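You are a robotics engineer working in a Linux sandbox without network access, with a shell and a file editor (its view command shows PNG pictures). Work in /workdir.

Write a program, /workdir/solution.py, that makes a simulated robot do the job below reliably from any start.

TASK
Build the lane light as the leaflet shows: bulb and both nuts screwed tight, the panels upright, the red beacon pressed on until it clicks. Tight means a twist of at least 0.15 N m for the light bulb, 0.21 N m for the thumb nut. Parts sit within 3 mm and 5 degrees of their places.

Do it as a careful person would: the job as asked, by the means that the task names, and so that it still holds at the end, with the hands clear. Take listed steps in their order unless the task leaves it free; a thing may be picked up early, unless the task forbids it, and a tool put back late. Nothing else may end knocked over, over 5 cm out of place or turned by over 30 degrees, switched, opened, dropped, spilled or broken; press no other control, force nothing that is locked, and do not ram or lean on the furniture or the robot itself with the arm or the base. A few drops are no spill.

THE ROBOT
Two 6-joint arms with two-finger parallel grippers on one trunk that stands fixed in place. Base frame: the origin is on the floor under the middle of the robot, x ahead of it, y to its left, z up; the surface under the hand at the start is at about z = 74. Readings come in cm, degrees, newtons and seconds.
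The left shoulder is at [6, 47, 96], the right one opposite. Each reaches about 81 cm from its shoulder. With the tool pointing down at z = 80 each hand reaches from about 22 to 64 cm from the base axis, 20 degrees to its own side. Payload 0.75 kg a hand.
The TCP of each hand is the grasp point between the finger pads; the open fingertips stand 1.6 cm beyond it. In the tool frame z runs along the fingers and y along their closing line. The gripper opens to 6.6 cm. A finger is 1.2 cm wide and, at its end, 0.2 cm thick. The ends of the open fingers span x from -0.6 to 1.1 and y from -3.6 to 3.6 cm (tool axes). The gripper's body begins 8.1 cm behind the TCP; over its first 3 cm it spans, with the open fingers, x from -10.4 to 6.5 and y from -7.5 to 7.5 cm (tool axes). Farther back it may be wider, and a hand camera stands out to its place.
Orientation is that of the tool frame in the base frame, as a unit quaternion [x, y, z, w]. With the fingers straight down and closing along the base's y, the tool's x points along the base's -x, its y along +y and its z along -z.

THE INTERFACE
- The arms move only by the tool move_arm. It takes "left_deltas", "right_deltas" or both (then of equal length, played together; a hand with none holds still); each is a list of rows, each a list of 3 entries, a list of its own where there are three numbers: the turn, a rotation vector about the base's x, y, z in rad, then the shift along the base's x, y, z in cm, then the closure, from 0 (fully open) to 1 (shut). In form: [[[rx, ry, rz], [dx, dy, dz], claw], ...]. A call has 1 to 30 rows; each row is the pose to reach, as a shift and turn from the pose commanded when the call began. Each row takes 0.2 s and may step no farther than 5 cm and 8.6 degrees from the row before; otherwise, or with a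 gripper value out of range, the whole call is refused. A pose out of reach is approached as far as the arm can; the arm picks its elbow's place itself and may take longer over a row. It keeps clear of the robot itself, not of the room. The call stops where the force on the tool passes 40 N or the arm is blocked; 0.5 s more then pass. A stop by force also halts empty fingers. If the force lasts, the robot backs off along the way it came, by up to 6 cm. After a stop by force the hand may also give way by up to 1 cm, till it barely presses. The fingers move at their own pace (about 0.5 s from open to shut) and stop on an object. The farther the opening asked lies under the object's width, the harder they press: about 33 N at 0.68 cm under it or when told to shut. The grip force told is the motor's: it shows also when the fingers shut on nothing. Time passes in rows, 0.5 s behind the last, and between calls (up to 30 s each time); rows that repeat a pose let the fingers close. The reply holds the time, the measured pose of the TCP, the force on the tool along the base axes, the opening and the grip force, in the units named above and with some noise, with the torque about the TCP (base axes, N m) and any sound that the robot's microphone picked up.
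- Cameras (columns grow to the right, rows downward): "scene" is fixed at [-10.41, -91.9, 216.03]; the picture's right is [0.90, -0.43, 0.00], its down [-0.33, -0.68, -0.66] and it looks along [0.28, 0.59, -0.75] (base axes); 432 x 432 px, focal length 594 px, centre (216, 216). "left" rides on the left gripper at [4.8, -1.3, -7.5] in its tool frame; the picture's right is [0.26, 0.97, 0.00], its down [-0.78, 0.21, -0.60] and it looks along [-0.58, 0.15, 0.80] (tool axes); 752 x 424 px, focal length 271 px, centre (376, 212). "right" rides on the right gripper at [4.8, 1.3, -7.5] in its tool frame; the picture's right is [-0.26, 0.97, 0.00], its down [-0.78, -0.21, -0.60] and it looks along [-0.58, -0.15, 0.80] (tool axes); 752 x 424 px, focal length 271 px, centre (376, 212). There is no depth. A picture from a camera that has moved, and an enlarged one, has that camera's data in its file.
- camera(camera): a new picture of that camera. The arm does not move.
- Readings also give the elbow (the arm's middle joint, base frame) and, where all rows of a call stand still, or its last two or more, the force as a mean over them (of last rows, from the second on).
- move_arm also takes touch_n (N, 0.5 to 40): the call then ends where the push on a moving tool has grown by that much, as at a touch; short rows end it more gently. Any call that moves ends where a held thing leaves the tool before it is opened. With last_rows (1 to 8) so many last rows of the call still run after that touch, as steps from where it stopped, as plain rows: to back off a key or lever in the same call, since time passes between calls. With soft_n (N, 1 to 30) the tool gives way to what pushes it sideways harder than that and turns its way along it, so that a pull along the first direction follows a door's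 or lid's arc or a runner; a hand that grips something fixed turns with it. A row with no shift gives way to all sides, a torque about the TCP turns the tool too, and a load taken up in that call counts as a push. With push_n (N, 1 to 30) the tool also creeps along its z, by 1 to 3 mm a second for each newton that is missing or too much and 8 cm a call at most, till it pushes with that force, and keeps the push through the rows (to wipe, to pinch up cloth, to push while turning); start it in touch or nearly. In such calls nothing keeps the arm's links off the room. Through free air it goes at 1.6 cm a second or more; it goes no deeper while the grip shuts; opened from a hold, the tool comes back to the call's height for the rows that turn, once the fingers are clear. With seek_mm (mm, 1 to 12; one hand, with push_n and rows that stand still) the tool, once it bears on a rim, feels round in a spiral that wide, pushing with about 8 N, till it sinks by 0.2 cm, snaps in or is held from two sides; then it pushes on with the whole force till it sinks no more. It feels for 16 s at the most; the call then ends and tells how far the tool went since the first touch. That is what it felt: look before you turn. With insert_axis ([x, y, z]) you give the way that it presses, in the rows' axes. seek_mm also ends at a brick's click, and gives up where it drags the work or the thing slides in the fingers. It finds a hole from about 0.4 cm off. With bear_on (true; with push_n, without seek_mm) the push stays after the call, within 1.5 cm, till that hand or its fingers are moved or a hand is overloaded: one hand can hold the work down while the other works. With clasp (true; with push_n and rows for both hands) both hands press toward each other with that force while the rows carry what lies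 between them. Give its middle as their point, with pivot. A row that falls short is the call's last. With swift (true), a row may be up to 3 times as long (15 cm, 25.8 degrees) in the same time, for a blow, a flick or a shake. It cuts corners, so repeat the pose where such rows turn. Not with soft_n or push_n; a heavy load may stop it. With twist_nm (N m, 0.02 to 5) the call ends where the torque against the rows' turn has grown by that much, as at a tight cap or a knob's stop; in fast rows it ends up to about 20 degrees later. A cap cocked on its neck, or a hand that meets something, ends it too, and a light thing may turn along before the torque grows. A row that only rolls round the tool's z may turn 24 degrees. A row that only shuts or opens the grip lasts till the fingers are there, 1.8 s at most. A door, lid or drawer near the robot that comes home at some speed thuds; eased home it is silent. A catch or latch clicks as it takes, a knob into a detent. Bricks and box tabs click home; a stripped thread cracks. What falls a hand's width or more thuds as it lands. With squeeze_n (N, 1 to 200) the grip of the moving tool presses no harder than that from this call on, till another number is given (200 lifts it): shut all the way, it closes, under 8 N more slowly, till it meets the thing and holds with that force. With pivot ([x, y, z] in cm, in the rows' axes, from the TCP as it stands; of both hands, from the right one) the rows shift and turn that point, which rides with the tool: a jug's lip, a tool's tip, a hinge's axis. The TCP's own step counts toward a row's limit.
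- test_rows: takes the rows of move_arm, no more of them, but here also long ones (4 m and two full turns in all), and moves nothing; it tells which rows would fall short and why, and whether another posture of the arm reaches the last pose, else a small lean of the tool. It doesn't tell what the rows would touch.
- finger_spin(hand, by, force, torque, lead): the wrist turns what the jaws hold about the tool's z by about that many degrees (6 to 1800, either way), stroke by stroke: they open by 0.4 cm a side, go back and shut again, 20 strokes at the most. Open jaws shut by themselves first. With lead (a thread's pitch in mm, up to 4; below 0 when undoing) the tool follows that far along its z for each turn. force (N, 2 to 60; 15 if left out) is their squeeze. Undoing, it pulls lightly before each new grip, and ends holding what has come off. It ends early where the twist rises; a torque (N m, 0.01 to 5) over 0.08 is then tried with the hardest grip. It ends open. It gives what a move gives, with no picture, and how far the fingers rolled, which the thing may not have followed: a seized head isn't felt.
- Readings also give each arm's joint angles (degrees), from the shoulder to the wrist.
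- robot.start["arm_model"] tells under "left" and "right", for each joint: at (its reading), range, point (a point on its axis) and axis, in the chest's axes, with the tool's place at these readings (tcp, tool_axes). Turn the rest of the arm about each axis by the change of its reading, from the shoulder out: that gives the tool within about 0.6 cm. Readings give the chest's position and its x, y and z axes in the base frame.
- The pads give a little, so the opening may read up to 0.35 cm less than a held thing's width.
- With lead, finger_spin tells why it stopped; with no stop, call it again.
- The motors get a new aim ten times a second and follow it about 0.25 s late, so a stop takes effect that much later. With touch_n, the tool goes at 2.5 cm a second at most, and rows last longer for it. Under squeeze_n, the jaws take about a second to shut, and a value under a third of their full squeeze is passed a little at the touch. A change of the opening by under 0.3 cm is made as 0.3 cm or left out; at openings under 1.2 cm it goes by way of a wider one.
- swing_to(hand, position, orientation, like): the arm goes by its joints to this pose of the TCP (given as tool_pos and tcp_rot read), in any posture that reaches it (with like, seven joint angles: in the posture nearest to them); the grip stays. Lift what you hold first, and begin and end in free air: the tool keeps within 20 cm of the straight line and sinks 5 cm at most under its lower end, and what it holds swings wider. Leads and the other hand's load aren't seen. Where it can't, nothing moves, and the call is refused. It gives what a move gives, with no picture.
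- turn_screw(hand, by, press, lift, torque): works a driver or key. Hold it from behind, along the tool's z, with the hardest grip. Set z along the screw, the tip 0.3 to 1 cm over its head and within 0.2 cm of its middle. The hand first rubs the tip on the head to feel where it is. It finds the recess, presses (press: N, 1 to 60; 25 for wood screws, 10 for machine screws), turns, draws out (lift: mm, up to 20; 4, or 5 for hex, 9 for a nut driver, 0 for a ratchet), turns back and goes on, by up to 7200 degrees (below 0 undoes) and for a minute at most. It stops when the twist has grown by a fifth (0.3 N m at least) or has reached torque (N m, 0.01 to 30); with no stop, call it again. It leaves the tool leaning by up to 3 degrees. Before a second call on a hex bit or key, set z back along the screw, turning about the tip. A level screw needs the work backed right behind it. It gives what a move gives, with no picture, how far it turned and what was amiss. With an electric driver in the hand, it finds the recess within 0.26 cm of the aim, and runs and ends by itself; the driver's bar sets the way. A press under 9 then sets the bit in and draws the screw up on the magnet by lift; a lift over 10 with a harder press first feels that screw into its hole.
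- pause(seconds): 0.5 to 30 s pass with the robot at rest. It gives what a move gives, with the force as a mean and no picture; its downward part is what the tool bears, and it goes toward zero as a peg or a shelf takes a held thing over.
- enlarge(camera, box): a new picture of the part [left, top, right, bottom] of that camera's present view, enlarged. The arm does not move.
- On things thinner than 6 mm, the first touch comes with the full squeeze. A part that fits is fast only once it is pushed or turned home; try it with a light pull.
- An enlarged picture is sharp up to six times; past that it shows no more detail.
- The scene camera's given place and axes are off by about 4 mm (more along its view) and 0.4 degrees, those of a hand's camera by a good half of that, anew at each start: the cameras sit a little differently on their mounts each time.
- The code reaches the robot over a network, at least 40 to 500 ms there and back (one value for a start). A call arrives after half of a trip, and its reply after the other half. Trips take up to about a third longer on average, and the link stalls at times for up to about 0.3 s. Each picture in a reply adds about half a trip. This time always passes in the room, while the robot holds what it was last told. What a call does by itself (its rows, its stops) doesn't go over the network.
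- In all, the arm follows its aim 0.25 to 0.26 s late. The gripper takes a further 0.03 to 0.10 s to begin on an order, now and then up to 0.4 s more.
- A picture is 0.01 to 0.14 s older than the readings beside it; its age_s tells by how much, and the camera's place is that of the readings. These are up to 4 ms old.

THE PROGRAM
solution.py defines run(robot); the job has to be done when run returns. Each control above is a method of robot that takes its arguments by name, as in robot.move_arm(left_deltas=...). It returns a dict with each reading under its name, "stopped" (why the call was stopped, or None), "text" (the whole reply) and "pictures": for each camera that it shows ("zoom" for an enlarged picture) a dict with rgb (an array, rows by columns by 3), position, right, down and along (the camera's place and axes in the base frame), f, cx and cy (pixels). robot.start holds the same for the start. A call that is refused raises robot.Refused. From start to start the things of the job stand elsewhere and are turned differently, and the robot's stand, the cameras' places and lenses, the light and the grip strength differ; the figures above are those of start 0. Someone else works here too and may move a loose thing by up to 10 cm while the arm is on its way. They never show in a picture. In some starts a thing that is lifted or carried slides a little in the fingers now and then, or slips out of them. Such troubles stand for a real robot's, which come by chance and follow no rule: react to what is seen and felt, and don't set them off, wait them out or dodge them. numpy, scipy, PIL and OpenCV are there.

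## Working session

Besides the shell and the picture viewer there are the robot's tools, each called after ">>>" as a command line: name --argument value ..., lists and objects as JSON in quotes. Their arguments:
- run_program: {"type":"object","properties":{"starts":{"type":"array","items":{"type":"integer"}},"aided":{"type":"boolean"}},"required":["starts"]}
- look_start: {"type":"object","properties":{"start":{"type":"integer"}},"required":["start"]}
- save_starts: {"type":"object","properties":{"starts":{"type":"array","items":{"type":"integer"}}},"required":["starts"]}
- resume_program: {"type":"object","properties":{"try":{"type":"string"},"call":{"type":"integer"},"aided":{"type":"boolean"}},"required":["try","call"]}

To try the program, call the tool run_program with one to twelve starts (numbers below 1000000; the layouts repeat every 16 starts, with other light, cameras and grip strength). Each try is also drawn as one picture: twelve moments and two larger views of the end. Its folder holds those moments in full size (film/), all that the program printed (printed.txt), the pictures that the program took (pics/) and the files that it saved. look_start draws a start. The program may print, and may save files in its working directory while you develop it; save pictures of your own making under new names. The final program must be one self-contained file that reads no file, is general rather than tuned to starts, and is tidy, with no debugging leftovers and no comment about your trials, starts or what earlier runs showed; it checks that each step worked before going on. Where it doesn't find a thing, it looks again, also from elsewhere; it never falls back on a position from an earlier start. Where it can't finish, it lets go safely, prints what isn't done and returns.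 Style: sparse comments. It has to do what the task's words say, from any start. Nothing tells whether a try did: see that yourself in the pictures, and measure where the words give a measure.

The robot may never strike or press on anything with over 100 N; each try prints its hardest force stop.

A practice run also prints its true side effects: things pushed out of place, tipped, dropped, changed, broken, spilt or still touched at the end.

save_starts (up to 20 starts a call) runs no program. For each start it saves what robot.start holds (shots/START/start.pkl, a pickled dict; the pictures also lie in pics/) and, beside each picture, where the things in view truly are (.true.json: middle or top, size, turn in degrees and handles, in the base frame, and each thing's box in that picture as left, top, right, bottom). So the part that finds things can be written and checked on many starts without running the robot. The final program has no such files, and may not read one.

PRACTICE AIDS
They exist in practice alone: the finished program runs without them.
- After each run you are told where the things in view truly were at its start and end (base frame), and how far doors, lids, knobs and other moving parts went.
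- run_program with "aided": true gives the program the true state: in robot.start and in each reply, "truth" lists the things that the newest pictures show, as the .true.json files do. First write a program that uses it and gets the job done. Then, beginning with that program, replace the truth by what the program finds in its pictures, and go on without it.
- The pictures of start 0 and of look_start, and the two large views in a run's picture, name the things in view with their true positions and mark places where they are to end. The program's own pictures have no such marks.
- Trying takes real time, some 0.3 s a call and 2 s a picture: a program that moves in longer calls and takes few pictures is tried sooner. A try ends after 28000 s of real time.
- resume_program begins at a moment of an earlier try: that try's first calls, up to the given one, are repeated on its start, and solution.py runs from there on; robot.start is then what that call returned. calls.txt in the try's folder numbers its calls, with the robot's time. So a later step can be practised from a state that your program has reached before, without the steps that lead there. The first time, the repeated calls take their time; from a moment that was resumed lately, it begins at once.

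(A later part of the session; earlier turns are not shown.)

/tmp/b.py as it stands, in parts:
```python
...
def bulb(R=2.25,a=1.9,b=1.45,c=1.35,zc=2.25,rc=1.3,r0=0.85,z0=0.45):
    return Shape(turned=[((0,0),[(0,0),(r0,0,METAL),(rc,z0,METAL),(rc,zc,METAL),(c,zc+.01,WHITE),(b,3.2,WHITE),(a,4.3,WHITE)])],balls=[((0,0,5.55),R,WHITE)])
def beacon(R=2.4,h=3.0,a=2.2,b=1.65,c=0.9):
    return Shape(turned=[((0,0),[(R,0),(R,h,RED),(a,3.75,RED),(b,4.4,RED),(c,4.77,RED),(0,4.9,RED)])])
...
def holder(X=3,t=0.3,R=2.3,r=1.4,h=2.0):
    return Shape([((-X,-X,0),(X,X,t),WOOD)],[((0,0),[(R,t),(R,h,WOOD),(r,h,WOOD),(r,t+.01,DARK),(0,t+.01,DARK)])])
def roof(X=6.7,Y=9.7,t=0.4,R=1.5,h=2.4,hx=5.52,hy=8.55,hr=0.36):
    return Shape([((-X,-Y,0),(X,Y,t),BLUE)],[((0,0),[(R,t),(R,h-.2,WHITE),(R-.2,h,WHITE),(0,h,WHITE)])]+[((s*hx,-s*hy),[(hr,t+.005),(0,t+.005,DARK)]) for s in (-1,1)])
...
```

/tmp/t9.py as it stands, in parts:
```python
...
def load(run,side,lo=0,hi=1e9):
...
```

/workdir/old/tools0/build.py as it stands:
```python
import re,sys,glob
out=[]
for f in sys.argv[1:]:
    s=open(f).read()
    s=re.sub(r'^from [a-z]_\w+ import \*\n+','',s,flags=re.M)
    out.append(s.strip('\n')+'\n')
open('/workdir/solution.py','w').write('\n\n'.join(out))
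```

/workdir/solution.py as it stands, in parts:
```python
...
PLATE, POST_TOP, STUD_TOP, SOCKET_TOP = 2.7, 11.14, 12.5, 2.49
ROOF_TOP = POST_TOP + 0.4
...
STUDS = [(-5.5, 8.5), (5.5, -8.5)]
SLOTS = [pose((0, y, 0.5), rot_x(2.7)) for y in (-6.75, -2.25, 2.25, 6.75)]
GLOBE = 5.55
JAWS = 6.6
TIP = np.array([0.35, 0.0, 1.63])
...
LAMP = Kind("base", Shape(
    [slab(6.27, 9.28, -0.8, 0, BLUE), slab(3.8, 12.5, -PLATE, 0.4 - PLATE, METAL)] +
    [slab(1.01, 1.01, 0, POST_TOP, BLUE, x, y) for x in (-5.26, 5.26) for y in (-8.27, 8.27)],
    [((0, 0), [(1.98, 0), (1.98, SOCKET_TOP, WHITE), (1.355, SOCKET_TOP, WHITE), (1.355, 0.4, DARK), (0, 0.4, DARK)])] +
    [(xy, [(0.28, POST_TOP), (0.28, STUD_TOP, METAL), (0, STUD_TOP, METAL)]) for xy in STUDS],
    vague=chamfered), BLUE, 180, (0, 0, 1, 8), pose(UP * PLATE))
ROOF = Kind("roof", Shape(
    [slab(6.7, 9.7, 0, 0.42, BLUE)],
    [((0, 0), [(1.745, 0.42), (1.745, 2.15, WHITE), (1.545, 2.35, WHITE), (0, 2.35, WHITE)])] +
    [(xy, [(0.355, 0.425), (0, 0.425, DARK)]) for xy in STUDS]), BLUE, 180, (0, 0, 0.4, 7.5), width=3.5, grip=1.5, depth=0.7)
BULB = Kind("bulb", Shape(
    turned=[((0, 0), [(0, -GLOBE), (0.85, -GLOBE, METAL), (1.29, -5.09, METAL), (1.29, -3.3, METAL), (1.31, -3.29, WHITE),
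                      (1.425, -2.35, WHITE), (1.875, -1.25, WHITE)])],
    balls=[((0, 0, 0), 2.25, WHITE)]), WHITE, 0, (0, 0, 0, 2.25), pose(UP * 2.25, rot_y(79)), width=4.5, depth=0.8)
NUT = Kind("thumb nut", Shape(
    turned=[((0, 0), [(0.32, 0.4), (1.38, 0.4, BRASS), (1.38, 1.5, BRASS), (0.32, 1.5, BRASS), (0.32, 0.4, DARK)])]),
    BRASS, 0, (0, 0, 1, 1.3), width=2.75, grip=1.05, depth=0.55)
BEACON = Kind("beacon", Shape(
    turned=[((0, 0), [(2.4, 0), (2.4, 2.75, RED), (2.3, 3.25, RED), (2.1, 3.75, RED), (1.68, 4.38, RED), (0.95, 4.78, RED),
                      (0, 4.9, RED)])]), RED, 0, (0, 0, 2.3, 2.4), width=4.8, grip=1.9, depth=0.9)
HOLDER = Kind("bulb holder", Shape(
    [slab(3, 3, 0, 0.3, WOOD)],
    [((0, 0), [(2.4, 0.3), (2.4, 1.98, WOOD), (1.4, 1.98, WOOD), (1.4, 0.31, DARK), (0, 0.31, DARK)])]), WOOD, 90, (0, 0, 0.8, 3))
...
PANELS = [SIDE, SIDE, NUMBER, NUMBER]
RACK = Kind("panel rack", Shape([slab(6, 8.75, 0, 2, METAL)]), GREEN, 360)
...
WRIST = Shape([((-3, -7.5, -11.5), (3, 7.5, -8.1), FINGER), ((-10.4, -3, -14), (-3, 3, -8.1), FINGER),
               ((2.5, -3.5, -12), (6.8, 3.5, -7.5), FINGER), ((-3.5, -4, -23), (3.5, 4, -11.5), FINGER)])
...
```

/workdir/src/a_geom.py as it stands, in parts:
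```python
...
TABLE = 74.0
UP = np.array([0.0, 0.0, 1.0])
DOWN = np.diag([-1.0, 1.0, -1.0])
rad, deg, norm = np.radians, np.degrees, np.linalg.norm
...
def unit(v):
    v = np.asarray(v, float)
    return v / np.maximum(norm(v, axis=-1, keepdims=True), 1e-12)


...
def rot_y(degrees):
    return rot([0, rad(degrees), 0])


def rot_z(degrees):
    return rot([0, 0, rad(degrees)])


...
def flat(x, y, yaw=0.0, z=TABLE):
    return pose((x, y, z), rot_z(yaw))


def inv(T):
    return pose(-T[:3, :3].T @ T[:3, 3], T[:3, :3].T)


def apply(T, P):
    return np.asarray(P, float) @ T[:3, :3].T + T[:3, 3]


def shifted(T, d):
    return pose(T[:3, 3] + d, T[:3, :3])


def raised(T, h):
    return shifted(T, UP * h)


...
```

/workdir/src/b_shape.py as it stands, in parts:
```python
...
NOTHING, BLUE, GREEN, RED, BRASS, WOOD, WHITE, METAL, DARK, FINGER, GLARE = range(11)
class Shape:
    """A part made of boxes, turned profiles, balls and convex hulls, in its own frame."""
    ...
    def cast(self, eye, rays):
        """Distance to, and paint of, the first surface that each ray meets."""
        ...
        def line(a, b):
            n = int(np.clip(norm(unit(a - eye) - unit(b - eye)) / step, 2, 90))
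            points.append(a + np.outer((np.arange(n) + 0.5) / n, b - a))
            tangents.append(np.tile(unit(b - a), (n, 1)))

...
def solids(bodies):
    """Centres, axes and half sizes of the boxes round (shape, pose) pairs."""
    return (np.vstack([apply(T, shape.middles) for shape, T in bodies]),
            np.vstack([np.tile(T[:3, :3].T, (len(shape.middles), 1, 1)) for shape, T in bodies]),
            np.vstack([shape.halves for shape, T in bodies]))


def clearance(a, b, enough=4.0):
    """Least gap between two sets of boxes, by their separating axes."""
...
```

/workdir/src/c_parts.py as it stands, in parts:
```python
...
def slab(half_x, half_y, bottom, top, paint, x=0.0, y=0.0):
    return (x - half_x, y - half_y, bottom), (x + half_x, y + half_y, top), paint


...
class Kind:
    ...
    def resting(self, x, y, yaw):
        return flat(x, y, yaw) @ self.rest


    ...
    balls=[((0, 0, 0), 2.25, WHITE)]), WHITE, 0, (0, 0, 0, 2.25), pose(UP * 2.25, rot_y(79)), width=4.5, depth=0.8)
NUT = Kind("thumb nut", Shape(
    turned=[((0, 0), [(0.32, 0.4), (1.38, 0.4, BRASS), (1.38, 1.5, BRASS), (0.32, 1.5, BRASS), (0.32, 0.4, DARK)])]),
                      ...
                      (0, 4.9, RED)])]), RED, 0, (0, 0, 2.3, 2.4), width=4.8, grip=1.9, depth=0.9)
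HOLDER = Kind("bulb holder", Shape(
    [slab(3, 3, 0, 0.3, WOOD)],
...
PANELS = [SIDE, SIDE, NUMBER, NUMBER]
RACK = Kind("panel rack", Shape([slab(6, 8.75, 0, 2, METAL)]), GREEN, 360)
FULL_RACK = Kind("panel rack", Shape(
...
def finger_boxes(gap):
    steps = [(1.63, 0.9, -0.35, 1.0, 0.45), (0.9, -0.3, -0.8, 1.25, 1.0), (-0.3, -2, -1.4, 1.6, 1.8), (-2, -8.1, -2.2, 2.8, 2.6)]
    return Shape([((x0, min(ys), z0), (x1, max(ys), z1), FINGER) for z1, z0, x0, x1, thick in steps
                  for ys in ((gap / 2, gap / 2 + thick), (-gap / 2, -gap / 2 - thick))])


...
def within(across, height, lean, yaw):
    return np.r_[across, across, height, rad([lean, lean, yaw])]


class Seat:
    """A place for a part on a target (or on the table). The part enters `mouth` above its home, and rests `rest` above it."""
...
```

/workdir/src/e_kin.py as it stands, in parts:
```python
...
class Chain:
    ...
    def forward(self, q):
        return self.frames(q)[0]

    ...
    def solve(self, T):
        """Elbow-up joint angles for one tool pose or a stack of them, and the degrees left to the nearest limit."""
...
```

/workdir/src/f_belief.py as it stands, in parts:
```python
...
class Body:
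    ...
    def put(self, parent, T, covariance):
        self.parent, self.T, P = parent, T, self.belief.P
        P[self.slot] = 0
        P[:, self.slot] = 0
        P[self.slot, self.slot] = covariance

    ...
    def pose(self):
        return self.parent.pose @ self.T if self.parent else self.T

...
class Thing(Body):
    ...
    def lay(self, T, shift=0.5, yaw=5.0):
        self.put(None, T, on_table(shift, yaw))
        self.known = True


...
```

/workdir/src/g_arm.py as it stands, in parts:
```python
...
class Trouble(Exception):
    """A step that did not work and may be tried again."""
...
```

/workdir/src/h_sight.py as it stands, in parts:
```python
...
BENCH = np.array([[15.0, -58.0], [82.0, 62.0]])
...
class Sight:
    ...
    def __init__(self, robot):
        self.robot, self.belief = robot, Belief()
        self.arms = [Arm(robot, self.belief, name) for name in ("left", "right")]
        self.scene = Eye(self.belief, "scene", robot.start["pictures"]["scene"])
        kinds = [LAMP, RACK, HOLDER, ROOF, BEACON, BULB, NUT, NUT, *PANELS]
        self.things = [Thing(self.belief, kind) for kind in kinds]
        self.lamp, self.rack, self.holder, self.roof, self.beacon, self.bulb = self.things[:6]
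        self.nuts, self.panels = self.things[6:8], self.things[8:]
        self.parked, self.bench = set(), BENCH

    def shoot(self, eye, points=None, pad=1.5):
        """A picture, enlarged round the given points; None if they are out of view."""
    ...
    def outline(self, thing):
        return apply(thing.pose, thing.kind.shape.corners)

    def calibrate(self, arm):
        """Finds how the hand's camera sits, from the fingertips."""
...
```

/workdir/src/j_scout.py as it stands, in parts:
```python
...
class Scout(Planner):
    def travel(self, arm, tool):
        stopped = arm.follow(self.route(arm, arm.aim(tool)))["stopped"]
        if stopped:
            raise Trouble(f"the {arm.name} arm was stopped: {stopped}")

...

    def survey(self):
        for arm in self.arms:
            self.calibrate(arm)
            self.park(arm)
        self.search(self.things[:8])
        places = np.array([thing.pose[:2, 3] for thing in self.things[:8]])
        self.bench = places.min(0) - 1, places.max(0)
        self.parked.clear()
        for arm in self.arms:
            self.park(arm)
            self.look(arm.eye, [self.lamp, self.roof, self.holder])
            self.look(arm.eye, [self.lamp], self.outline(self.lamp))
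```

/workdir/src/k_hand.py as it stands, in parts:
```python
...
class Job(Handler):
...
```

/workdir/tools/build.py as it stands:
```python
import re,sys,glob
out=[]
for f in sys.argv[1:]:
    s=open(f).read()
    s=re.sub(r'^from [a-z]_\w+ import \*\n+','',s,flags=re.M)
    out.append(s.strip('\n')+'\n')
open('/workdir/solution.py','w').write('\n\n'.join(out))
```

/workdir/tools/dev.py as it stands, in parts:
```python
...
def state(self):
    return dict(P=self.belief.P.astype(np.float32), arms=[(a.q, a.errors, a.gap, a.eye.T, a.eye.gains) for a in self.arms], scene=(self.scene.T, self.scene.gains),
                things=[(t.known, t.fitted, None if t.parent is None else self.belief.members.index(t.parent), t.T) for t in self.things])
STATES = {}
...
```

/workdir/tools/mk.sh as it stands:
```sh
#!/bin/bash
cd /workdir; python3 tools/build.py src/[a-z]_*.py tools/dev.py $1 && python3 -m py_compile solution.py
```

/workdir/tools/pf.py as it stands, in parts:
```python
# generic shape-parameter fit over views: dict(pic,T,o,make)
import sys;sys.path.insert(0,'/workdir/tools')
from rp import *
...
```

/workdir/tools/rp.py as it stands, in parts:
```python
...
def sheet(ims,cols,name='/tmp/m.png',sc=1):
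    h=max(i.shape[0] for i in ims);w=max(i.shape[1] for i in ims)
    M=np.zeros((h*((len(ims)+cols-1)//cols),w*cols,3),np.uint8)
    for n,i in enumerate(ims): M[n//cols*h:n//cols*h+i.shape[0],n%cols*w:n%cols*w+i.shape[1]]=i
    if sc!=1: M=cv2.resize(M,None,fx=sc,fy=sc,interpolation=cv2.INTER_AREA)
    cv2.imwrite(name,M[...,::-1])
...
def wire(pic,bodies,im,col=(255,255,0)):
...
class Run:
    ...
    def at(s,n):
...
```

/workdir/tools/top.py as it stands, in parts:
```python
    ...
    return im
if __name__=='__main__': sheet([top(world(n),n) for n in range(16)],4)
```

```bash
cd /workdir; cat > src/i_plan.py <<'E'
from h_sight import *


# ---------------------------------------------------------------- planning

ROOM = Shape([slab(70, 150, 0, TABLE, NOTHING, x=84)] + [slab(90, 20, 0, 200, NOTHING, x=50, y=y) for y in (-86, 86)])


@functools.lru_cache(None)
def grasps(kind):
    """Tool poses in the part's frame, and what each costs."""
    half = kind.shape.halves[0, 0]
    offsets = np.array([0, -0.3, 0.3, -0.65, 0.65]) * half if kind in PANELS else [0.0]
    turns = range(0, 180, 15) if kind is ROOF else [0]
    steepest = 126 if kind is BULB else 66
    options = list(itertools.product(offsets, turns, range(-steepest, steepest + 1, 6)))
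    poses = [grasp(kind, tilt, turn, offset) for offset, turn, tilt in options]
    return np.array(poses), np.array([0.15 * abs(offset) for offset, _, _ in options])


def grasp(kind, tilt, turn=0, offset=0):
    pad = [TIP[0] * min(1, 0.3 + abs(tilt) / 15), 0, TIP[2] - kind.depth]
    return pose((offset, 0, kind.grip), rot_z(turn) @ rot_y(-tilt) @ DOWN) @ inv(pose(pad))


def opening(kind):
    return min(JAWS, kind.width + 2.2)


def backed(arm, tool, height):
    """The tool pose raised, and drawn back along the fingers where the arm can."""
    drawn = raised(shifted(tool, -height * tool[:3, 2]), height * (1 + tool[2, 2]))
    return drawn if arm.chain.solve(drawn)[1] > 0 else raised(tool, height)


def facing(arm, place, point, pitch):
    """The tool pose that puts the hand's camera at a place, seeing a point `pitch` degrees off the fingers' line."""
    d = np.array(point) - place
    R = rot_z(deg(np.arctan2(d[1], d[0]))) @ rot_y(pitch - deg(np.arctan2(norm(d[:2]), -d[2]))) @ DOWN
    return pose(place - R @ arm.eye.mount[:3, 3], R)


def crowding(arm, tool, gap, obstacles, margin=0.6):
    """A cost that grows as the arm comes near things."""
    *links, fingers = arm.bodies(arm.chain.solve(tool)[0], gap)
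    body = clearance(solids(links), obstacles)
    if body < margin:
        return np.inf
    tips = clearance(solids([fingers]), obstacles, 1.0)
    return np.inf if tips < margin - 0.58 else 1.5 / (body + 0.1) + 0.3 / (max(tips, 0) + 0.2)


class Site:
    """A seat at which one arm is to take or leave a part, with the grasps that it can use there."""

    def __init__(self, planner, arm, thing, seat, ignore=(), holds=None):
        kind = thing.kind
        self.arm, self.kind, self.seat, self.T = arm, kind, seat, seat.at(seat.rest)
        self.grasps, self.prices = grasps(kind) if holds is None else (np.array(holds), np.zeros(len(holds)))
        self.margin = 0.6 if holds is None else 0.1
        self.turns = np.array([pose(R=rot_z(a)) for a in range(0, 360, kind.period or 15)])
        self.obstacles = planner.obstacles(arm, (thing, *ignore), False)
        tools, self.checked = self.T @ self.turns @ self.grasps[:, None], {}
        self.costs = 0.5 * (deg(np.arccos(np.clip(-tools[..., 2, 2], -1, 1))) / 30) ** 2
        for height in (0, max(seat.mouth - seat.rest + 1.5, 3.5)):
            q, room = arm.chain.solve(tools + pose(UP * height) - pose())
            strain = 4 / np.maximum(room, 1) + 0.2 * (q[..., [3, 5]] ** 2).sum(-1) / 1e4
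            self.costs += np.where(room > 10 * self.margin - 2, strain, np.inf)
        self.bounds = self.costs.min(1)

    def best(self, g):
        """Cost and symmetric turn of the best way to use grasp g."""
        if g not in self.checked:
            best = np.inf, None
            for s in np.argsort(self.costs[g]):
                if self.costs[g, s] < best[0]:
                    tool = self.T @ self.turns[s] @ self.grasps[g]
                    cost = self.costs[g, s] + crowding(self.arm, tool, opening(self.kind), self.obstacles, self.margin)
                    best = (cost, self.turns[s]) if cost < best[0] else best
            self.checked[g] = best
        return self.checked[g]

    def usable(self):
        options = [(self.best(g)[0] + self.prices[g], g) for g in np.nonzero(np.isfinite(self.bounds))[0]]
        return [(cost, self.best(g)[1] @ self.grasps[g]) for cost, g in sorted(options) if np.isfinite(cost)]


class Carry:
    """One arm taking a part with a grasp to a seat, or, without one, to where the other hand takes it over."""

    def __init__(self, arm, cost=np.inf, grasp=None, seat=None, meeting=None):
        self.arm, self.cost, self.grasp, self.seat, self.meeting = arm, cost, grasp, seat, meeting


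def cheapest(starts, ends):
    best = Carry(None)
    for a, b in zip(starts, ends):
        bounds = a.prices + a.bounds + b.bounds
        for g in np.argsort(bounds):
            if bounds[g] + 1.2 >= best.cost:
                break
            if np.isfinite(b.best(g)[0]) and a.prices[g] + a.best(g)[0] + b.best(g)[0] < best.cost:
                best = Carry(a.arm, a.prices[g] + a.best(g)[0] + b.best(g)[0], a.best(g)[1] @ a.grasps[g], b.seat)
    return best


def price(chain):
    return sum(carry.cost + 1.5 for carry in chain)


class Planner(Sight):
    def other(self, arm):
        return self.arms[arm is self.arms[0]]

    def obstacles(self, arm, ignore=(), with_arm=True):
        bodies = [(ROOM, pose()), *self.furniture] + [(t.kind.shape, t.pose) for t in self.things if t.known and t not in ignore]
        return solids(bodies + (self.other(arm).bodies() if with_arm else []))

    def route(self, arm, goal):
        """Joint readings on a free way to the goal."""
        obstacles, start = self.obstacles(arm, [arm.held]), arm.q
        bend = arm.bend((start + goal) / 2)

        def room(q):
            bodies = arm.bodies(q + bend)
            if arm.held:
                bodies.append((arm.held.kind.shape, bodies[0][1] @ arm.held.T))
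            return clearance(solids(bodies), obstacles), bodies[0][1][:3, 3]

        def free(path):
            for a, b in zip(path, path[1:]):
                n = int((np.abs(b - a) * [1, 1, 1, 0.4, 0.4, 0.3]).max() / 2) + 2
                for share in np.random.default_rng(0).permutation(np.linspace(0, 1, n)):
                    gap, place = room(a + (b - a) * share)
                    if gap < min(3.0, *(g - 0.3 + 0.15 * norm(place - p) for g, p in ends)) or place[0] < 14:
                        return False
            return True

        def above(q, height):
            lifted, spare = arm.chain.solve(raised(arm.chain.forward(q), height))
            return lifted if spare > 0 else q + height * np.array([0, -1, 0, 0, 0.5, 0])

        ends = [room(start), room(goal)]
        for a, b in sorted(itertools.product((0, 5, 10, 16, 24), repeat=2), key=sum):
            path = [start, above(start, a), above(goal, b), goal]
            if free(path):
                return path[1:]
        rng = np.random.default_rng(1)
        for _ in range(300):
            a, b = (above(q, rng.uniform(0, 20)) for q in (start, goal))
            via = above((start + goal) / 2, 15) + rng.normal(0, [15, 12, 15, 15, 15, 15])
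            if arm.chain.solve(arm.chain.forward(via))[1] > 0 and free([start, a, via, b, goal]):
                return [a, via, b, goal]
        raise Trouble("no free way for the arm")

    def lookout(self, arm, point, places, pitch):
        """Of these camera places, the reachable one at which the arm hides least from the scene camera."""
        camera, obstacles, options = self.scene.pose, self.obstacles(arm, [arm.held], False), []
        table = np.array([(x, y, TABLE + 3) for x in range(25, 70, 4) for y in range(-42, 50, 4)], float)
        weights = 1 + 8 * (norm(table - point, axis=1) < 16)
        for place in places:
            tool = facing(arm, np.array(place, float), point, pitch)
            q, room = arm.chain.solve(tool)
            if room > 8 and clearance(solids(arm.bodies(q, JAWS)), obstacles) > 3.5:
                hidden = cast([(s, inv(camera) @ T) for s, T in arm.bodies(q)], unit(apply(inv(camera), table)))[2] >= 0
                options.append((weights @ hidden + 0.5 * abs(norm(place - np.array(point)) - 45), tool))
        return min(options, key=lambda option: option[0])[1] if options else None

    def post(self, arm, points, busy, liked):
        """A tool pose from which this hand's camera sees the points diagonally, clear of the busy bodies."""
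        middle, options = points.mean(0), []
        obstacles = [np.vstack(pair) for pair in zip(self.obstacles(arm, (), False), solids(busy))]
        for bearing, far, rise in itertools.product(range(75, 170, 10), (26, 32, 40, 50), (22, 32, 45)):
            place = middle + rot_z(arm.side * bearing) @ rot_y(-rise) @ [far, 0, 0]
            tool = facing(arm, place, middle, 26)
            q, room = arm.chain.solve(tool)
            if room > 8 and tool[0, 3] > 16 and clearance(solids(arm.bodies(q, JAWS)), obstacles, 5) > 4.5:
                depth = cast([(shape, shifted(T, -place)) for shape, T in busy], unit(points - place))[0]
                hidden = (depth < norm(points - place, axis=1) - 1).mean()
                options.append((6 * hidden + (bearing - liked) ** 2 / 600 + far / 12 + rise / 30, tool))
        return min(options, key=lambda option: option[0])[1] if options else None

    def free_spots(self, thing, towards, reserved=(), movable=()):
        """Empty seats on the known part of the table, nearest first to some points, each with the movable things in its way."""
        kind, (lo, hi), spots = thing.kind, self.bench, []
        fixed = [(t.kind.shape, t.pose) for t in self.things if t.known and t is not thing and t not in movable]
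        fixed, step = solids([*fixed, *reserved, *self.furniture]), 3.0 if kind is BULB else 2.0
        for x, y in itertools.product(np.arange(lo[0], hi[0], step), np.arange(lo[1], hi[1], step)):
            far = sum(max(norm([x, y] - p[:2]), 45) ** 4 for p in towards) ** 0.25
            spots += [(far, x, y, yaw) for yaw in range(0, 360 if kind is BULB else kind.period or 1, 30)]
        for _, x, y, yaw in sorted(spots):
            T = kind.resting(x, y, yaw)
            body, edge = solids([(kind.shape, T)]), apply(T, kind.shape.corners)[:, 0].min()
            if edge > lo[0] - (3 if kind is ROOF else 1) and clearance(body, fixed) > (1.2 if kind is ROOF else 2.5):
                yield Seat(None, T), [t for t in movable if clearance(body, solids([(t.kind.shape, t.pose)])) < 1.2]

    def sites(self, thing, seat, ignore=()):
        return [Site(self, arm, thing, seat, ignore) for arm in self.arms]

    def handover(self, thing, starts, ends):
        """Two carries that pass a panel from hand to hand."""
        gap, half_turn = opening(thing.kind), pose(R=rot_z(180))
        hand = lambda g: solids([(WRIST, g), (finger_boxes(gap), g)])
        pairs = [(c1 + c2, a.arm, g1, turn @ g2) for a, b in zip(starts, ends[::-1])
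                 for (c1, g1), (c2, g2) in itertools.product(a.usable(), b.usable()) for turn in (pose(), half_turn)]
        for cost, giver, g1, g2 in sorted(pairs, key=lambda pair: pair[0]):
            if g1[:3, 2] @ g2[:3, 2] < 0.6 and clearance(hand(g1), hand(g2), 1.5) > 1.2:
                taker, options = self.other(giver), []
                roll = deg(np.arctan2(-g1[0, 2] - g2[0, 2], -g1[2, 2] - g2[2, 2]))
                for x, y, yaw in itertools.product((30, 36), (-6, 0, 6), (70, 90, 110, 250, 270, 290)):
                    T = pose((x, y, 104), rot_z(yaw) @ rot_y(-roll)) @ pose(-UP * thing.kind.grip)
                    (q1, room1), (q2, room2) = giver.chain.solve(T @ g1), taker.chain.solve(T @ g2)
                    if min(room1, room2) > 10 and clearance(solids(giver.bodies(q1, gap)[1:3]), solids(taker.bodies(q2, gap))) > 3:
                        options.append((np.abs(np.r_[q1[[3, 5]], q2[[3, 5]]]).sum() - min(room1, room2, 40), T))
                if options:
                    meeting = min(options, key=lambda option: option[0])[1]
                    return [Carry(giver, cost + 6, g1, meeting=meeting), Carry(taker, 0, g2, ends[0].seat)]
        return [Carry(None)]

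    def plan(self, thing, seat, reserved=None):
        """The cheapest chain of carries to a seat, and the small parts in its way. With reserved space, a relay is forced."""
        first, last = self.sites(thing, Seat(None, thing.pose)), self.sites(thing, seat)
        targets = [(last, [])]
        if thing is self.bulb and self.holder.known and thing.parent is not self.holder:
            stage = self.sites(thing, Seat(self.holder, pose(UP * (0.3 + GLOBE)), 1.7, 0, [-UP * GLOBE], within(0.1, 0.3, 1.5, 9)))
            targets.append((stage, [cheapest(stage, last)]))
        best = [Carry(None)] if reserved else min(([cheapest(first, target)] + rest for target, rest in targets), key=price)
        if thing.kind in PANELS:
            return (best if price(best) < 22 else min(best, self.handover(thing, first, last), key=price)), []
        fine, blockers = 9 if len(targets) == 1 else 13, []
        if price(best) > fine:
            shoulders = [min((arm.chain.shoulder for arm in self.arms), key=lambda s: norm(s - T[:3, 3])) for T in (thing.pose, seat.at())]
            movable = [t for t in (*self.nuts, self.beacon) if t.known and not t.parent] if thing is self.roof else []
            score = price(best)
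            for tried, (spot, in_way) in enumerate(self.free_spots(thing, shoulders, reserved or (), movable)):
                if tried > (400 if np.isinf(score) else 60):
                    break
                middle = self.sites(thing, spot, in_way)
                onward = min(([cheapest(middle, target)] + rest for target, rest in targets), key=price)
                if price(onward) + 4 + 5 * len(in_way) < score:
                    chain = [cheapest(first, middle)] + onward
                    if price(chain) + 1 + 5 * len(in_way) < score:
                        score, best, blockers = price(chain) + 1 + 5 * len(in_way), chain, in_way
        return best, blockers
E
python3 - <<'E'
s=open('/workdir/src/h_sight.py').read()
s=s.replace("self.parked, self.bench = set(), BENCH","self.parked, self.bench, self.furniture = set(), BENCH, []")
open('/workdir/src/h_sight.py','w').write(s)
s=open('/workdir/src/j_scout.py').read()
s=s.replace("""        places = np.array([thing.pose[:2, 3] for thing in self.things[:8]])
        self.bench = places.min(0) - 1, places.max(0)
""","""        self.chart()
""")
s=s.replace("""    def survey(self):""","""    def chart(self):
        \"\"\"Notes where the table surely is, and keeps the space behind the lamp for the leaflet.\"\"\"
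        things = [thing for thing in self.things[:8] if thing.known]
        places = np.array([thing.pose[:2, 3] for thing in things])
        self.bench = places.min(0) - 1, places.max(0) + [2, 0]
        foot = np.r_[self.lamp.pose[:2, 3] + (17, 0), TABLE]
        corners = np.vstack([self.outline(thing) for thing in things]) - foot
        beside = corners[corners[:, 0] > 0, 1]
        left, right = min([32, *beside[beside > 12]]), max([-32, *beside[beside < -12]])
        self.furniture = [(Shape([((0, right + 1, 0), (15, left - 1, 29), NOTHING)]), pose(foot, rot_y(20)))]

    def survey(self):""")
open('/workdir/src/j_scout.py','w').write(s)
E
cat > tools/pl.py <<'E'
import sys;sys.path.insert(0,'/workdir/tools')
from rp import *
C={0:(46.8,20.5),1:(52,16),2:(51.6,7),3:(46.3,-5.9),4:(47,10.3),5:(52,15),6:(52,16),7:(41.2,26.6),8:(42,11),9:(52,15),10:(47,14),11:(52,1),12:(47,17),13:(41,4),14:(47,12),15:(51.4,18.8)}
class Fake:
    def __init__(s,n): s.start=pickle.load(open(f'/workdir/shots/{n}/start.pkl','rb'))
def truth(n):
    out={}
    for f in glob.glob(f'/workdir/shots/{n}/pics/*.true.json'):
        for t in json.load(open(f))['things']: out[(t['name'],tuple(t['centre']))]=t
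    return list(out.values())
def world(n):
    j=Job(Fake(n));j.lamp.lay(LAMP.resting(*C[n],0));nuts=list(j.nuts)
    for t in truth(n):
        x,y,_=t['centre'];nm=t['name']
        if nm=='lamp roof': j.roof.lay(ROOF.resting(x,y,t['yaw']-90))
        if nm=='light bulb': j.bulb.lay(BULB.resting(x,y,(n*67)%360))
        if nm=='thumb nut': nuts.pop().lay(NUT.resting(x,y,0))
        if nm=='red beacon': j.beacon.lay(BEACON.resting(x,y,0))
        if nm=='bulb holder': j.holder.lay(HOLDER.resting(x,y,t['yaw']))
        if nm=='panel rack':
            j.rack.lay(RACK.resting(x,y,t['yaw']))
            for part,yy in zip(j.panels,SLOTS): part.put(j.rack,yy,np.zeros((6,6)));part.known=True
    j.chart()
    return j
def show(c):
    return ' + '.join('NONE' if k.arm is None else f"{k.arm.name[0]}{deg(np.arccos(-k.grasp[2,2])):.0f}({k.cost:.1f})"+(f">{k.seat.at()[:2,3].round()}" if k is not c[-1] and k.seat else '') for k in c)
if __name__=='__main__':
  for n in map(int,sys.argv[1:]):
    j=world(n);L=j.lamp;out=[]
    jobs=[(j.bulb,Seat(L,pose(UP*5.95),2.05,.9)),
      (j.panels[0],Seat(L,pose((0,-8.33,0)),11)),(j.panels[1],Seat(L,pose((0,8.33,0)),11)),
      (j.panels[2],Seat(L,flat(5.33,0,90,0),11)),(j.panels[3],Seat(L,flat(-5.33,0,90,0),11)),
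      (j.roof,Seat(L,pose((0,0,POST_TOP)),1.65)),*[(k,Seat(L,pose((*xy,ROOF_TOP)),1.05,.6)) for k,xy in zip(j.nuts,STUDS)],(j.beacon,Seat(L,pose((0,0,ROOF_TOP)),1.8))]
    for t,seat in jobs:
        if not t.known: continue
        t0=time.time();c,b=j.plan(t,seat);dt=time.time()-t0;out.append(f"{t.kind.name[:4]} {show(c)}"+(f" BLOCK{len(b)}" if b else '')+(f' {dt:.0f}s' if dt>3 else ''))
        t.put(L,seat.home,np.zeros((6,6)))
    print(n,' | '.join(out),flush=True)
E
(python3 tools/pl.py 0 1 2 3 4 5 6 7 > /tmp/a.txt 2>&1 &  python3 tools/pl.py 8 9 10 11 12 13 14 15 > /tmp/b.txt 2>&1; wait); cat /tmp/a.txt /tmp/b.txt
```

```text
0 bulb l78(9.7) | side l6(2.1) | side l6(1.9) | numb l6(2.2) | numb l0(1.9) | roof r24(3.3)>[46. -5.] + l24(3.5) BLOCK1 | thum l12(2.8) | thum l24(3.3) | beac r0(1.8)>[34. -9.] + l18(2.7)
1 bulb NONE | roof r36(4.9)>[49. -8.] + l42(7.0) BLOCK2 | thum l18(3.5) | thum l30(3.9) | beac r12(2.5)>[35.  4.] + l12(2.0)
2 bulb l60(5.6) | roof r42(5.1) | thum r0(2.3)>[31. -1.] + l6(2.2) | thum r36(4.7) | beac r42(5.1)
3 bulb r48(5.9) | side l24(10.7) + r36(0.0) | side l24(4.0) | numb l30(10.9) + r30(0.0) | numb NONE | roof r18(2.6) | thum r18(2.9) | thum r24(3.9) | beac r12(2.6)
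4 bulb l60(6.1) | side l30(4.3) | side l0(1.9) | numb l18(3.5) | numb l0(2.0) | roof r42(5.7) | thum r6(2.9)>[30.  5.] + l0(2.0) 4s | thum l30(3.8) | beac r42(5.3)
5 bulb l72(6.8) | side l24(4.0) | side l0(2.0) | numb l30(4.4) | numb l6(2.1) | roof r42(5.7)>[36. 10.] + l6(2.1) BLOCK1 | thum r12(2.8)>[34.  4.] + l6(2.0) | thum l30(4.0) | beac r24(3.1)>[34.  6.] + l6(2.0) 5s
6 bulb r96(3.0)>[37.  7.] + l30(5.9) 4s | side l24(3.6) | side l0(2.0) | numb l30(4.5) | numb l12(2.7) | roof r42(6.1)>[38.  9.] + l12(2.5) BLOCK1 | thum r6(3.0)>[36.  3.] + l6(2.1) 3s | thum l30(5.3) | beac r6(2.5)>[36.  3.] + l6(2.0)
7 bulb l66(7.7) 4s | side l0(1.9) | side l6(1.8) | numb l6(2.0) | numb l6(1.9) | roof l30(3.7) | thum r0(2.3)>[31. -0.] + l0(2.1) 4s | thum l24(3.9) | beac r6(2.2)>[31.  2.] + l0(1.8)
8 bulb r48(4.5)>[ 28. -10.] + l12(2.5) | side l18(3.1) | side l0(2.0) | numb l6(2.5) | numb l0(2.0) | roof r36(4.3) | thum l30(4.1) | thum r24(4.0) | beac r36(4.6)
9 bulb r54(5.8)>[38. -5.] + l12(2.6) | side l24(4.0) | side l0(2.0) | numb l30(4.4) | numb l0(2.1) | roof r24(3.4)>[34. 10.] + l6(1.9) BLOCK1 | thum l0(2.0) | thum r54(8.3) | beac r6(2.3)>[32.  4.] + l6(2.0)
10 bulb r42(4.4)>[33. -5.] + l12(2.3) | roof r48(6.8) | thum l12(2.5) | thum l30(4.7) | beac r6(2.1)>[26.  4.] + l0(1.8)
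11 bulb l66(7.2) | side l24(11.2) + r36(0.0) | side l18(3.3) | numb NONE | numb l24(3.5) | roof r30(3.9) | thum r42(5.5) | thum r30(3.8) | beac r30(3.9)
12 bulb l78(10.3) | side l12(2.5) | side l0(1.9) | numb l12(2.6) | numb l0(2.2) | roof l36(5.1) | thum l42(6.6) | thum l30(4.5) | beac r12(2.8)>[33.  4.] + l12(2.2)
13 bulb l30(6.4) | side l36(5.5) | side l0(1.8) | numb l18(3.0) | numb l6(2.0) | roof r18(2.6) | thum r30(4.8) | thum r12(3.1) | beac r18(3.2)
14 bulb l42(5.9) | side l24(3.6) | side l0(1.9) | numb l18(3.2) | numb l0(2.0) | roof r48(6.1) | thum r0(2.1)>[ 32. -12.] + l24(3.6) 4s | thum r36(5.0) | beac r48(6.0)
15 bulb NONE 12s | roof r42(6.3)>[37. 15.] + l6(2.1) | thum r0(2.3)>[35. -7.] + l18(2.8) | thum l36(6.1) | beac r0(1.8)>[35. -9.] + l24(2.9)
```

```bash
cd /workdir; cat > /tmp/d.py <<'E'
import sys;sys.path.insert(0,'/workdir/tools')
from pl import *
def desc(s): 
    u=s.usable();return f'{np.isfinite(s.bounds).sum()} reach, {len(u)} ok', [(round(c,1),round(deg(np.arctan2(-g[0,2],-g[2,2]))),round(g[0,3],1)) for c,g in u[:4]]
for n in (3,11):
    j=world(n);L=j.lamp
    for i,h in enumerate([pose((0,-8.33,0)),pose((0,8.33,0))]): j.panels[i].put(L,h,np.zeros((6,6)))
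    for t in j.panels[2:]:
        print(n,t.pose[:3,3],[desc(s) for s in j.sites(t,Seat(None,t.pose))])
    for x in (5.33,-5.33):
      for r in (0,2,4): print(n,x,r,[desc(s) for s in j.sites(t,Seat(L,flat(x,0,90,0),11,r))])
for n in (1,15):
    j=world(n);t=j.bulb
    for yaw in range(0,360,45):
        t.lay(BULB.resting(*t.pose[:2,3],yaw));print(n,yaw,t.pose[:3,3],[desc(s)[0] for s in j.sites(t,Seat(None,t.pose))])
E
python3 /tmp/d.py | sed 's/np.float64//g'
```

```text
3 [55.47 22.12 74.5 ] [('108 reach, 102 ok', [((1.3), 0, (0.1)), ((1.3), 6, (0.3)), ((1.3), -6, (0.2)), ((1.3), 12, (0.5))]), ('0 reach, 0 ok', [])]
3 [59.61 20.36 74.5 ] [('11 reach, 11 ok', [((3.7), -24, (2.4)), ((3.8), -24, (1.7)), ((3.8), -24, (5.0)), ((3.9), -24, (4.4))]), ('0 reach, 0 ok', [])]
3 5.33 0 [('18 reach, 0 ok', []), ('70 reach, 18 ok', [((2.4), -30, (-2.3)), ((2.6), -30, (-2.9)), ((2.6), -24, (-2.2)), ((2.6), -24, (-2.9))])]
3 5.33 2 [('18 reach, 11 ok', [((3.8), 48, (5.2)), ((4.0), 54, (2.6)), ((4.1), 54, (3.0)), ((4.4), 60, (2.7))]), ('70 reach, 44 ok', [((2.1), -30, (-2.3)), ((2.3), -30, (-0.0)), ((2.3), -36, (-0.1)), ((2.3), -36, (-2.4))])]
3 5.33 4 [('19 reach, 17 ok', [((3.6), 48, (5.2)), ((3.8), 54, (5.3)), ((3.8), 48, (5.7)), ((3.8), 54, (2.6))]), ('70 reach, 57 ok', [((2.0), -36, (-0.1)), ((2.1), -30, (-2.3)), ((2.1), -30, (-0.0)), ((2.2), -36, (-2.4))])]
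3 -5.33 0 [('69 reach, 17 ok', [((2.2), 30, (2.3)), ((2.6), 24, (2.2)), ((2.6), 36, (2.4)), ((2.7), 30, (2.9))]), ('115 reach, 69 ok', [((1.0), -12, (0.2)), ((1.1), -6, (0.2)), ((1.1), -18, (0.1)), ((1.3), -6, (-2.1))])]
3 -5.33 2 [('69 reach, 43 ok', [((2.0), 30, (2.3)), ((2.2), 36, (0.1)), ((2.2), 36, (2.4)), ((2.2), 24, (4.9))]), ('115 reach, 94 ok', [((1.0), -12, (0.2)), ((1.1), -6, (0.2)), ((1.1), -18, (0.1)), ((1.3), -24, (0.1))])]
3 -5.33 4 [('69 reach, 56 ok', [((1.9), 36, (0.1)), ((1.9), 30, (2.3)), ((2.1), 36, (2.4)), ((2.1), 24, (4.9))]), ('115 reach, 108 ok', [((1.0), -12, (0.2)), ((1.1), -6, (0.2)), ((1.1), -18, (0.1)), ((1.3), -24, (0.1))])]
11 [51.3  27.11 74.5 ] [('115 reach, 109 ok', [((0.9), 0, (0.1)), ((0.9), -6, (0.2)), ((1.0), 6, (0.3)), ((1.0), -12, (0.2))]), ('0 reach, 0 ok', [])]
11 [55.5  28.72 74.5 ] [('115 reach, 107 ok', [((1.0), 0, (0.1)), ((1.0), -6, (0.2)), ((1.1), 6, (0.3)), ((1.2), -12, (0.2))]), ('0 reach, 0 ok', [])]
11 5.33 0 [('10 reach, 0 ok', []), ('4 reach, 0 ok', [])]
11 5.33 2 [('12 reach, 3 ok', [((4.8), 54, (5.3)), ((4.9), 60, (2.7)), ((5.6), 66, (2.7))]), ('6 reach, 2 ok', [((6.0), -66, (-3.0)), ((6.3), -66, (-2.7))])]
11 5.33 4 [('12 reach, 11 ok', [((4.2), 54, (5.3)), ((4.4), 60, (5.3)), ((4.5), 60, (2.7)), ((4.7), 54, (5.7))]), ('6 reach, 6 ok', [((4.7), -60, (-5.7)), ((4.7), -60, (-5.3)), ((5.0), -66, (-5.7)), ((5.0), -66, (-5.4))])]
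11 -5.33 0 [('74 reach, 20 ok', [((2.1), 24, (2.2)), ((2.2), 30, (2.3)), ((2.4), 24, (2.9)), ((2.4), 18, (4.8))]), ('65 reach, 20 ok', [((2.2), -30, (-2.3)), ((2.4), -36, (-2.4)), ((2.5), -36, (-0.1)), ((2.6), -30, (-2.9))])]
11 -5.33 2 [('74 reach, 47 ok', [((1.9), 30, (0.0)), ((1.9), 24, (2.2)), ((1.9), 30, (2.3)), ((2.2), 36, (0.1))]), ('65 reach, 44 ok', [((2.0), -36, (-0.1)), ((2.1), -30, (-2.3)), ((2.2), -36, (-2.4)), ((2.2), -24, (-4.9))])]
11 -5.33 4 [('74 reach, 61 ok', [((1.7), 30, (0.0)), ((1.9), 36, (0.1)), ((1.9), 24, (2.2)), ((1.9), 30, (2.3))]), ('65 reach, 58 ok', [((1.9), -36, (-0.1)), ((2.0), -30, (-2.3)), ((2.1), -42, (-0.2)), ((2.2), -36, (-2.4))])]
1 0 [61.9  20.7  76.25] ['16 reach, 0 ok', '0 reach, 0 ok']
1 45 [61.9  20.7  76.25] ['24 reach, 0 ok', '0 reach, 0 ok']
1 90 [61.9  20.7  76.25] ['28 reach, 0 ok', '0 reach, 0 ok']
1 135 [61.9  20.7  76.25] ['25 reach, 0 ok', '0 reach, 0 ok']
1 180 [61.9  20.7  76.25] ['25 reach, 0 ok', '0 reach, 0 ok']
1 225 [61.9  20.7  76.25] ['28 reach, 0 ok', '0 reach, 0 ok']
1 270 [61.9  20.7  76.25] ['24 reach, 0 ok', '0 reach, 0 ok']
1 315 [61.9  20.7  76.25] ['14 reach, 0 ok', '0 reach, 0 ok']
15 0 [65.2  10.4  76.25] ['4 reach, 0 ok', '0 reach, 0 ok']
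15 45 [65.2  10.4  76.25] ['5 reach, 0 ok', '0 reach, 0 ok']
15 90 [65.2  10.4  76.25] ['4 reach, 0 ok', '0 reach, 0 ok']
15 135 [65.2  10.4  76.25] ['12 reach, 0 ok', '0 reach, 0 ok']
15 180 [65.2  10.4  76.25] ['6 reach, 0 ok', '0 reach, 0 ok']
15 225 [65.2  10.4  76.25] ['5 reach, 0 ok', '0 reach, 0 ok']
15 270 [65.2  10.4  76.25] ['8 reach, 0 ok', '0 reach, 0 ok']
15 315 [65.2  10.4  76.25] ['2 reach, 0 ok', '0 reach, 0 ok']
```

```bash
cd /workdir; cat > /tmp/x9.py <<'E'
@traced
def run(robot):
    j=Job(robot)
    for a in j.arms: j.calibrate(a)
    L,R=j.arms
    j.travel(L,facing(L,np.array([34.,30,104]),np.array([34.,-8,100]),36))
    for k,(yaw,gap) in enumerate([(0,6.6),(90,6.6),(-90,6.6),(45,3)]):
        R.claw=1-gap/6.6
        j.travel(R,pose((36,-10,92),rot_z(yaw)@DOWN))
        for e in (L.eye,j.scene):
            p=j.shoot(e,apply(R.pose,[(0,0,2),(0,0,-22)]),8);STATES[p.n]=state(j)
E
tools/mk.sh /tmp/x9.py
```

```text
(no output)
```

>>> run_program --starts '[2]'

```text
start 2: the program ran to its end; ended at 47 s after 22 calls; force stops 0; side effects: none; picture: runs/020_start2/film.png
truly, at the start (base frame, cm): side panel middle [53.4, 29.4, 79.9], turned -55.0 degrees; number panel middle [60.8, 34.6, 79.9], turned -55.0 degrees; side panel middle [57.1, 32.0, 79.9], turned -55.0 degrees; number panel middle [64.5, 37.1, 79.9], turned -55.0 degrees; lamp roof middle [53.9, -19.7, 75.2], turned 178.0 degrees; light bulb middle [30.2, -3.7, 75.9], turned -150.0 degrees; thumb nut middle [38.4, 1.1, 74.7], turned -171.0 degrees; thumb nut middle [32.5, -20.1, 74.7], turned -26.0 degrees; red beacon middle [50.6, -36.3, 76.4], turned -171.0 degrees; bulb holder middle [38.0, -10.0, 75.0], turned -90.0 degrees
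truly, at the end (base frame, cm): side panel middle [53.4, 29.4, 79.9], turned -55.0 degrees; number panel middle [60.8, 34.6, 79.9], turned -55.0 degrees; side panel middle [57.1, 32.0, 79.9], turned -55.0 degrees; number panel middle [64.5, 37.1, 79.9], turned -55.0 degrees; lamp roof middle [53.9, -19.7, 75.2], turned 178.0 degrees; light bulb middle [30.2, -3.7, 75.9], turned -150.0 degrees; thumb nut middle [38.4, 1.1, 74.7], turned -171.0 degrees; thumb nut middle [32.5, -20.1, 74.7], turned -26.0 degrees; red beacon middle [50.6, -36.3, 76.4], turned -171.0 degrees; bulb holder middle [38.0, -10.0, 75.0], turned -90.0 degrees; panel rack middle [59.1, 33.4, 75.0], turned -55.0 degrees; leaflet middle [78.6, -2.2, 87.3], turned -85.0 degrees
```

```bash
cd /workdir; cat > /tmp/d.py <<'E'
import sys;sys.path.insert(0,'/workdir/tools')
from rp import *
R=Run('020/2');ims=[]
for n in sorted(R.states):
    j,eye,pic=R.at(n)
    if eye.name=='scene' or n<8: continue
    im=np.clip(255*(pic.rgb/200)**.6,0,255).astype(np.uint8).copy()
    a=j.arms[1];B=[(s,inv(eye.pose)@T) for s,T in a.bodies()]
    wire(pic,B[:1],im);wire(pic,B[3:],im,(0,255,0));ims.append(im[::-1,::-1])
sheet(ims,2,sc=1.28)
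E
python3 /tmp/d.py
```

```text
(no output)
```

View /tmp/m.png

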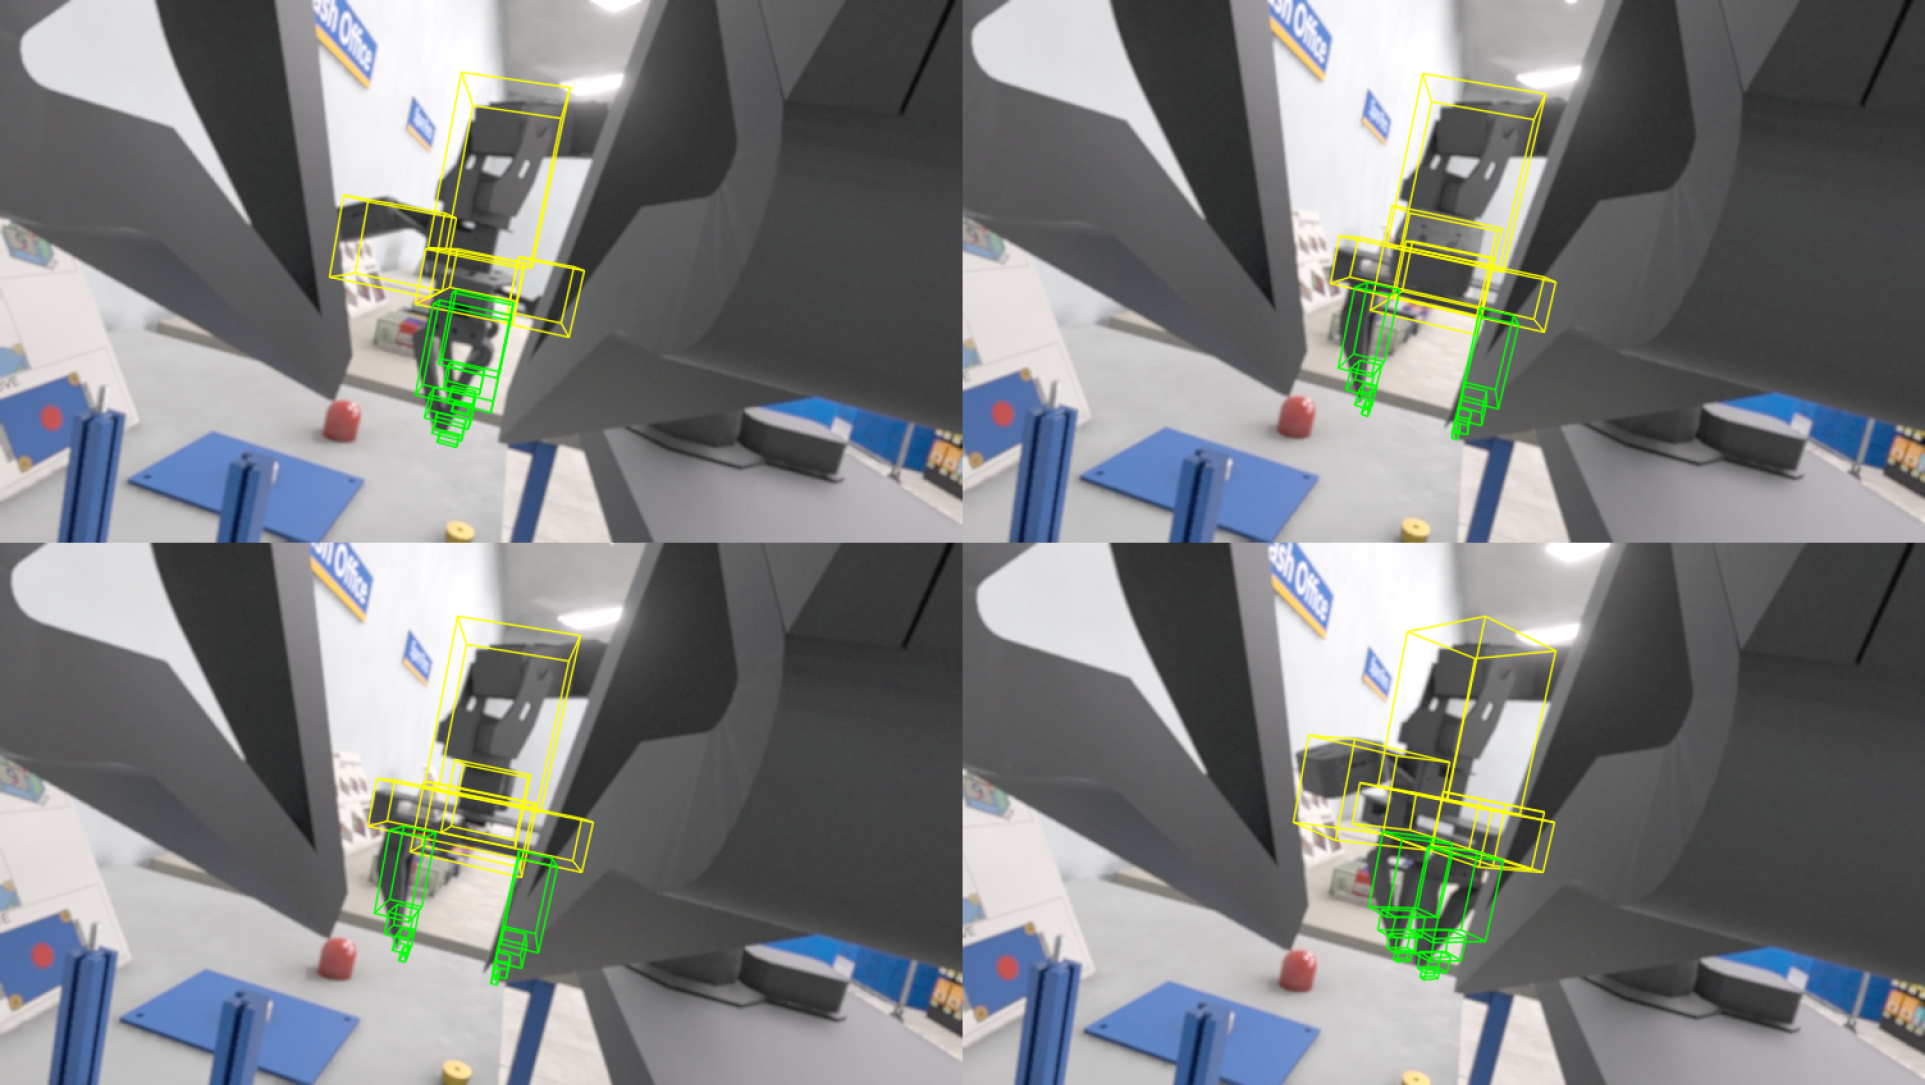

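```bash
cd /workdir; cat > /tmp/d.py <<'E'
import sys;sys.path.insert(0,'/workdir/tools')
from rp import *
R=Run('020/2');ims=[]
W=Shape([((-2.8,-7.5,-11.2),(2.8,7.5,-8.1),FINGER),((-10.4,-2.6,-14.6),(-3,2.6,-10.2),FINGER),
               ((2.8,-2.6,-10),(6.5,2.6,-7.3),FINGER),((-3.3,-3.6,-22.5),(3.3,3.6,-11.2),FINGER)])
for n in sorted(R.states):
    j,eye,pic=R.at(n)
    if eye.name!='scene' or n<8: continue
    im=np.clip(255*(pic.rgb/170)**.6,0,255).astype(np.uint8).copy()
    a=j.arms[1];B=[(s,inv(eye.pose)@T) for s,T in a.bodies()]
    im=cv2.resize(im,None,fx=2,fy=2,interpolation=cv2.INTER_CUBIC);pic.f*=2;pic.centre=pic.centre*2
    wire(pic,[(W,B[0][1])],im);wire(pic,B[1:3],im,(0,255,255));ims.append(im)
sheet(ims,2,sc=.8)
E
python3 /tmp/d.py
```

```text
(no output)
```

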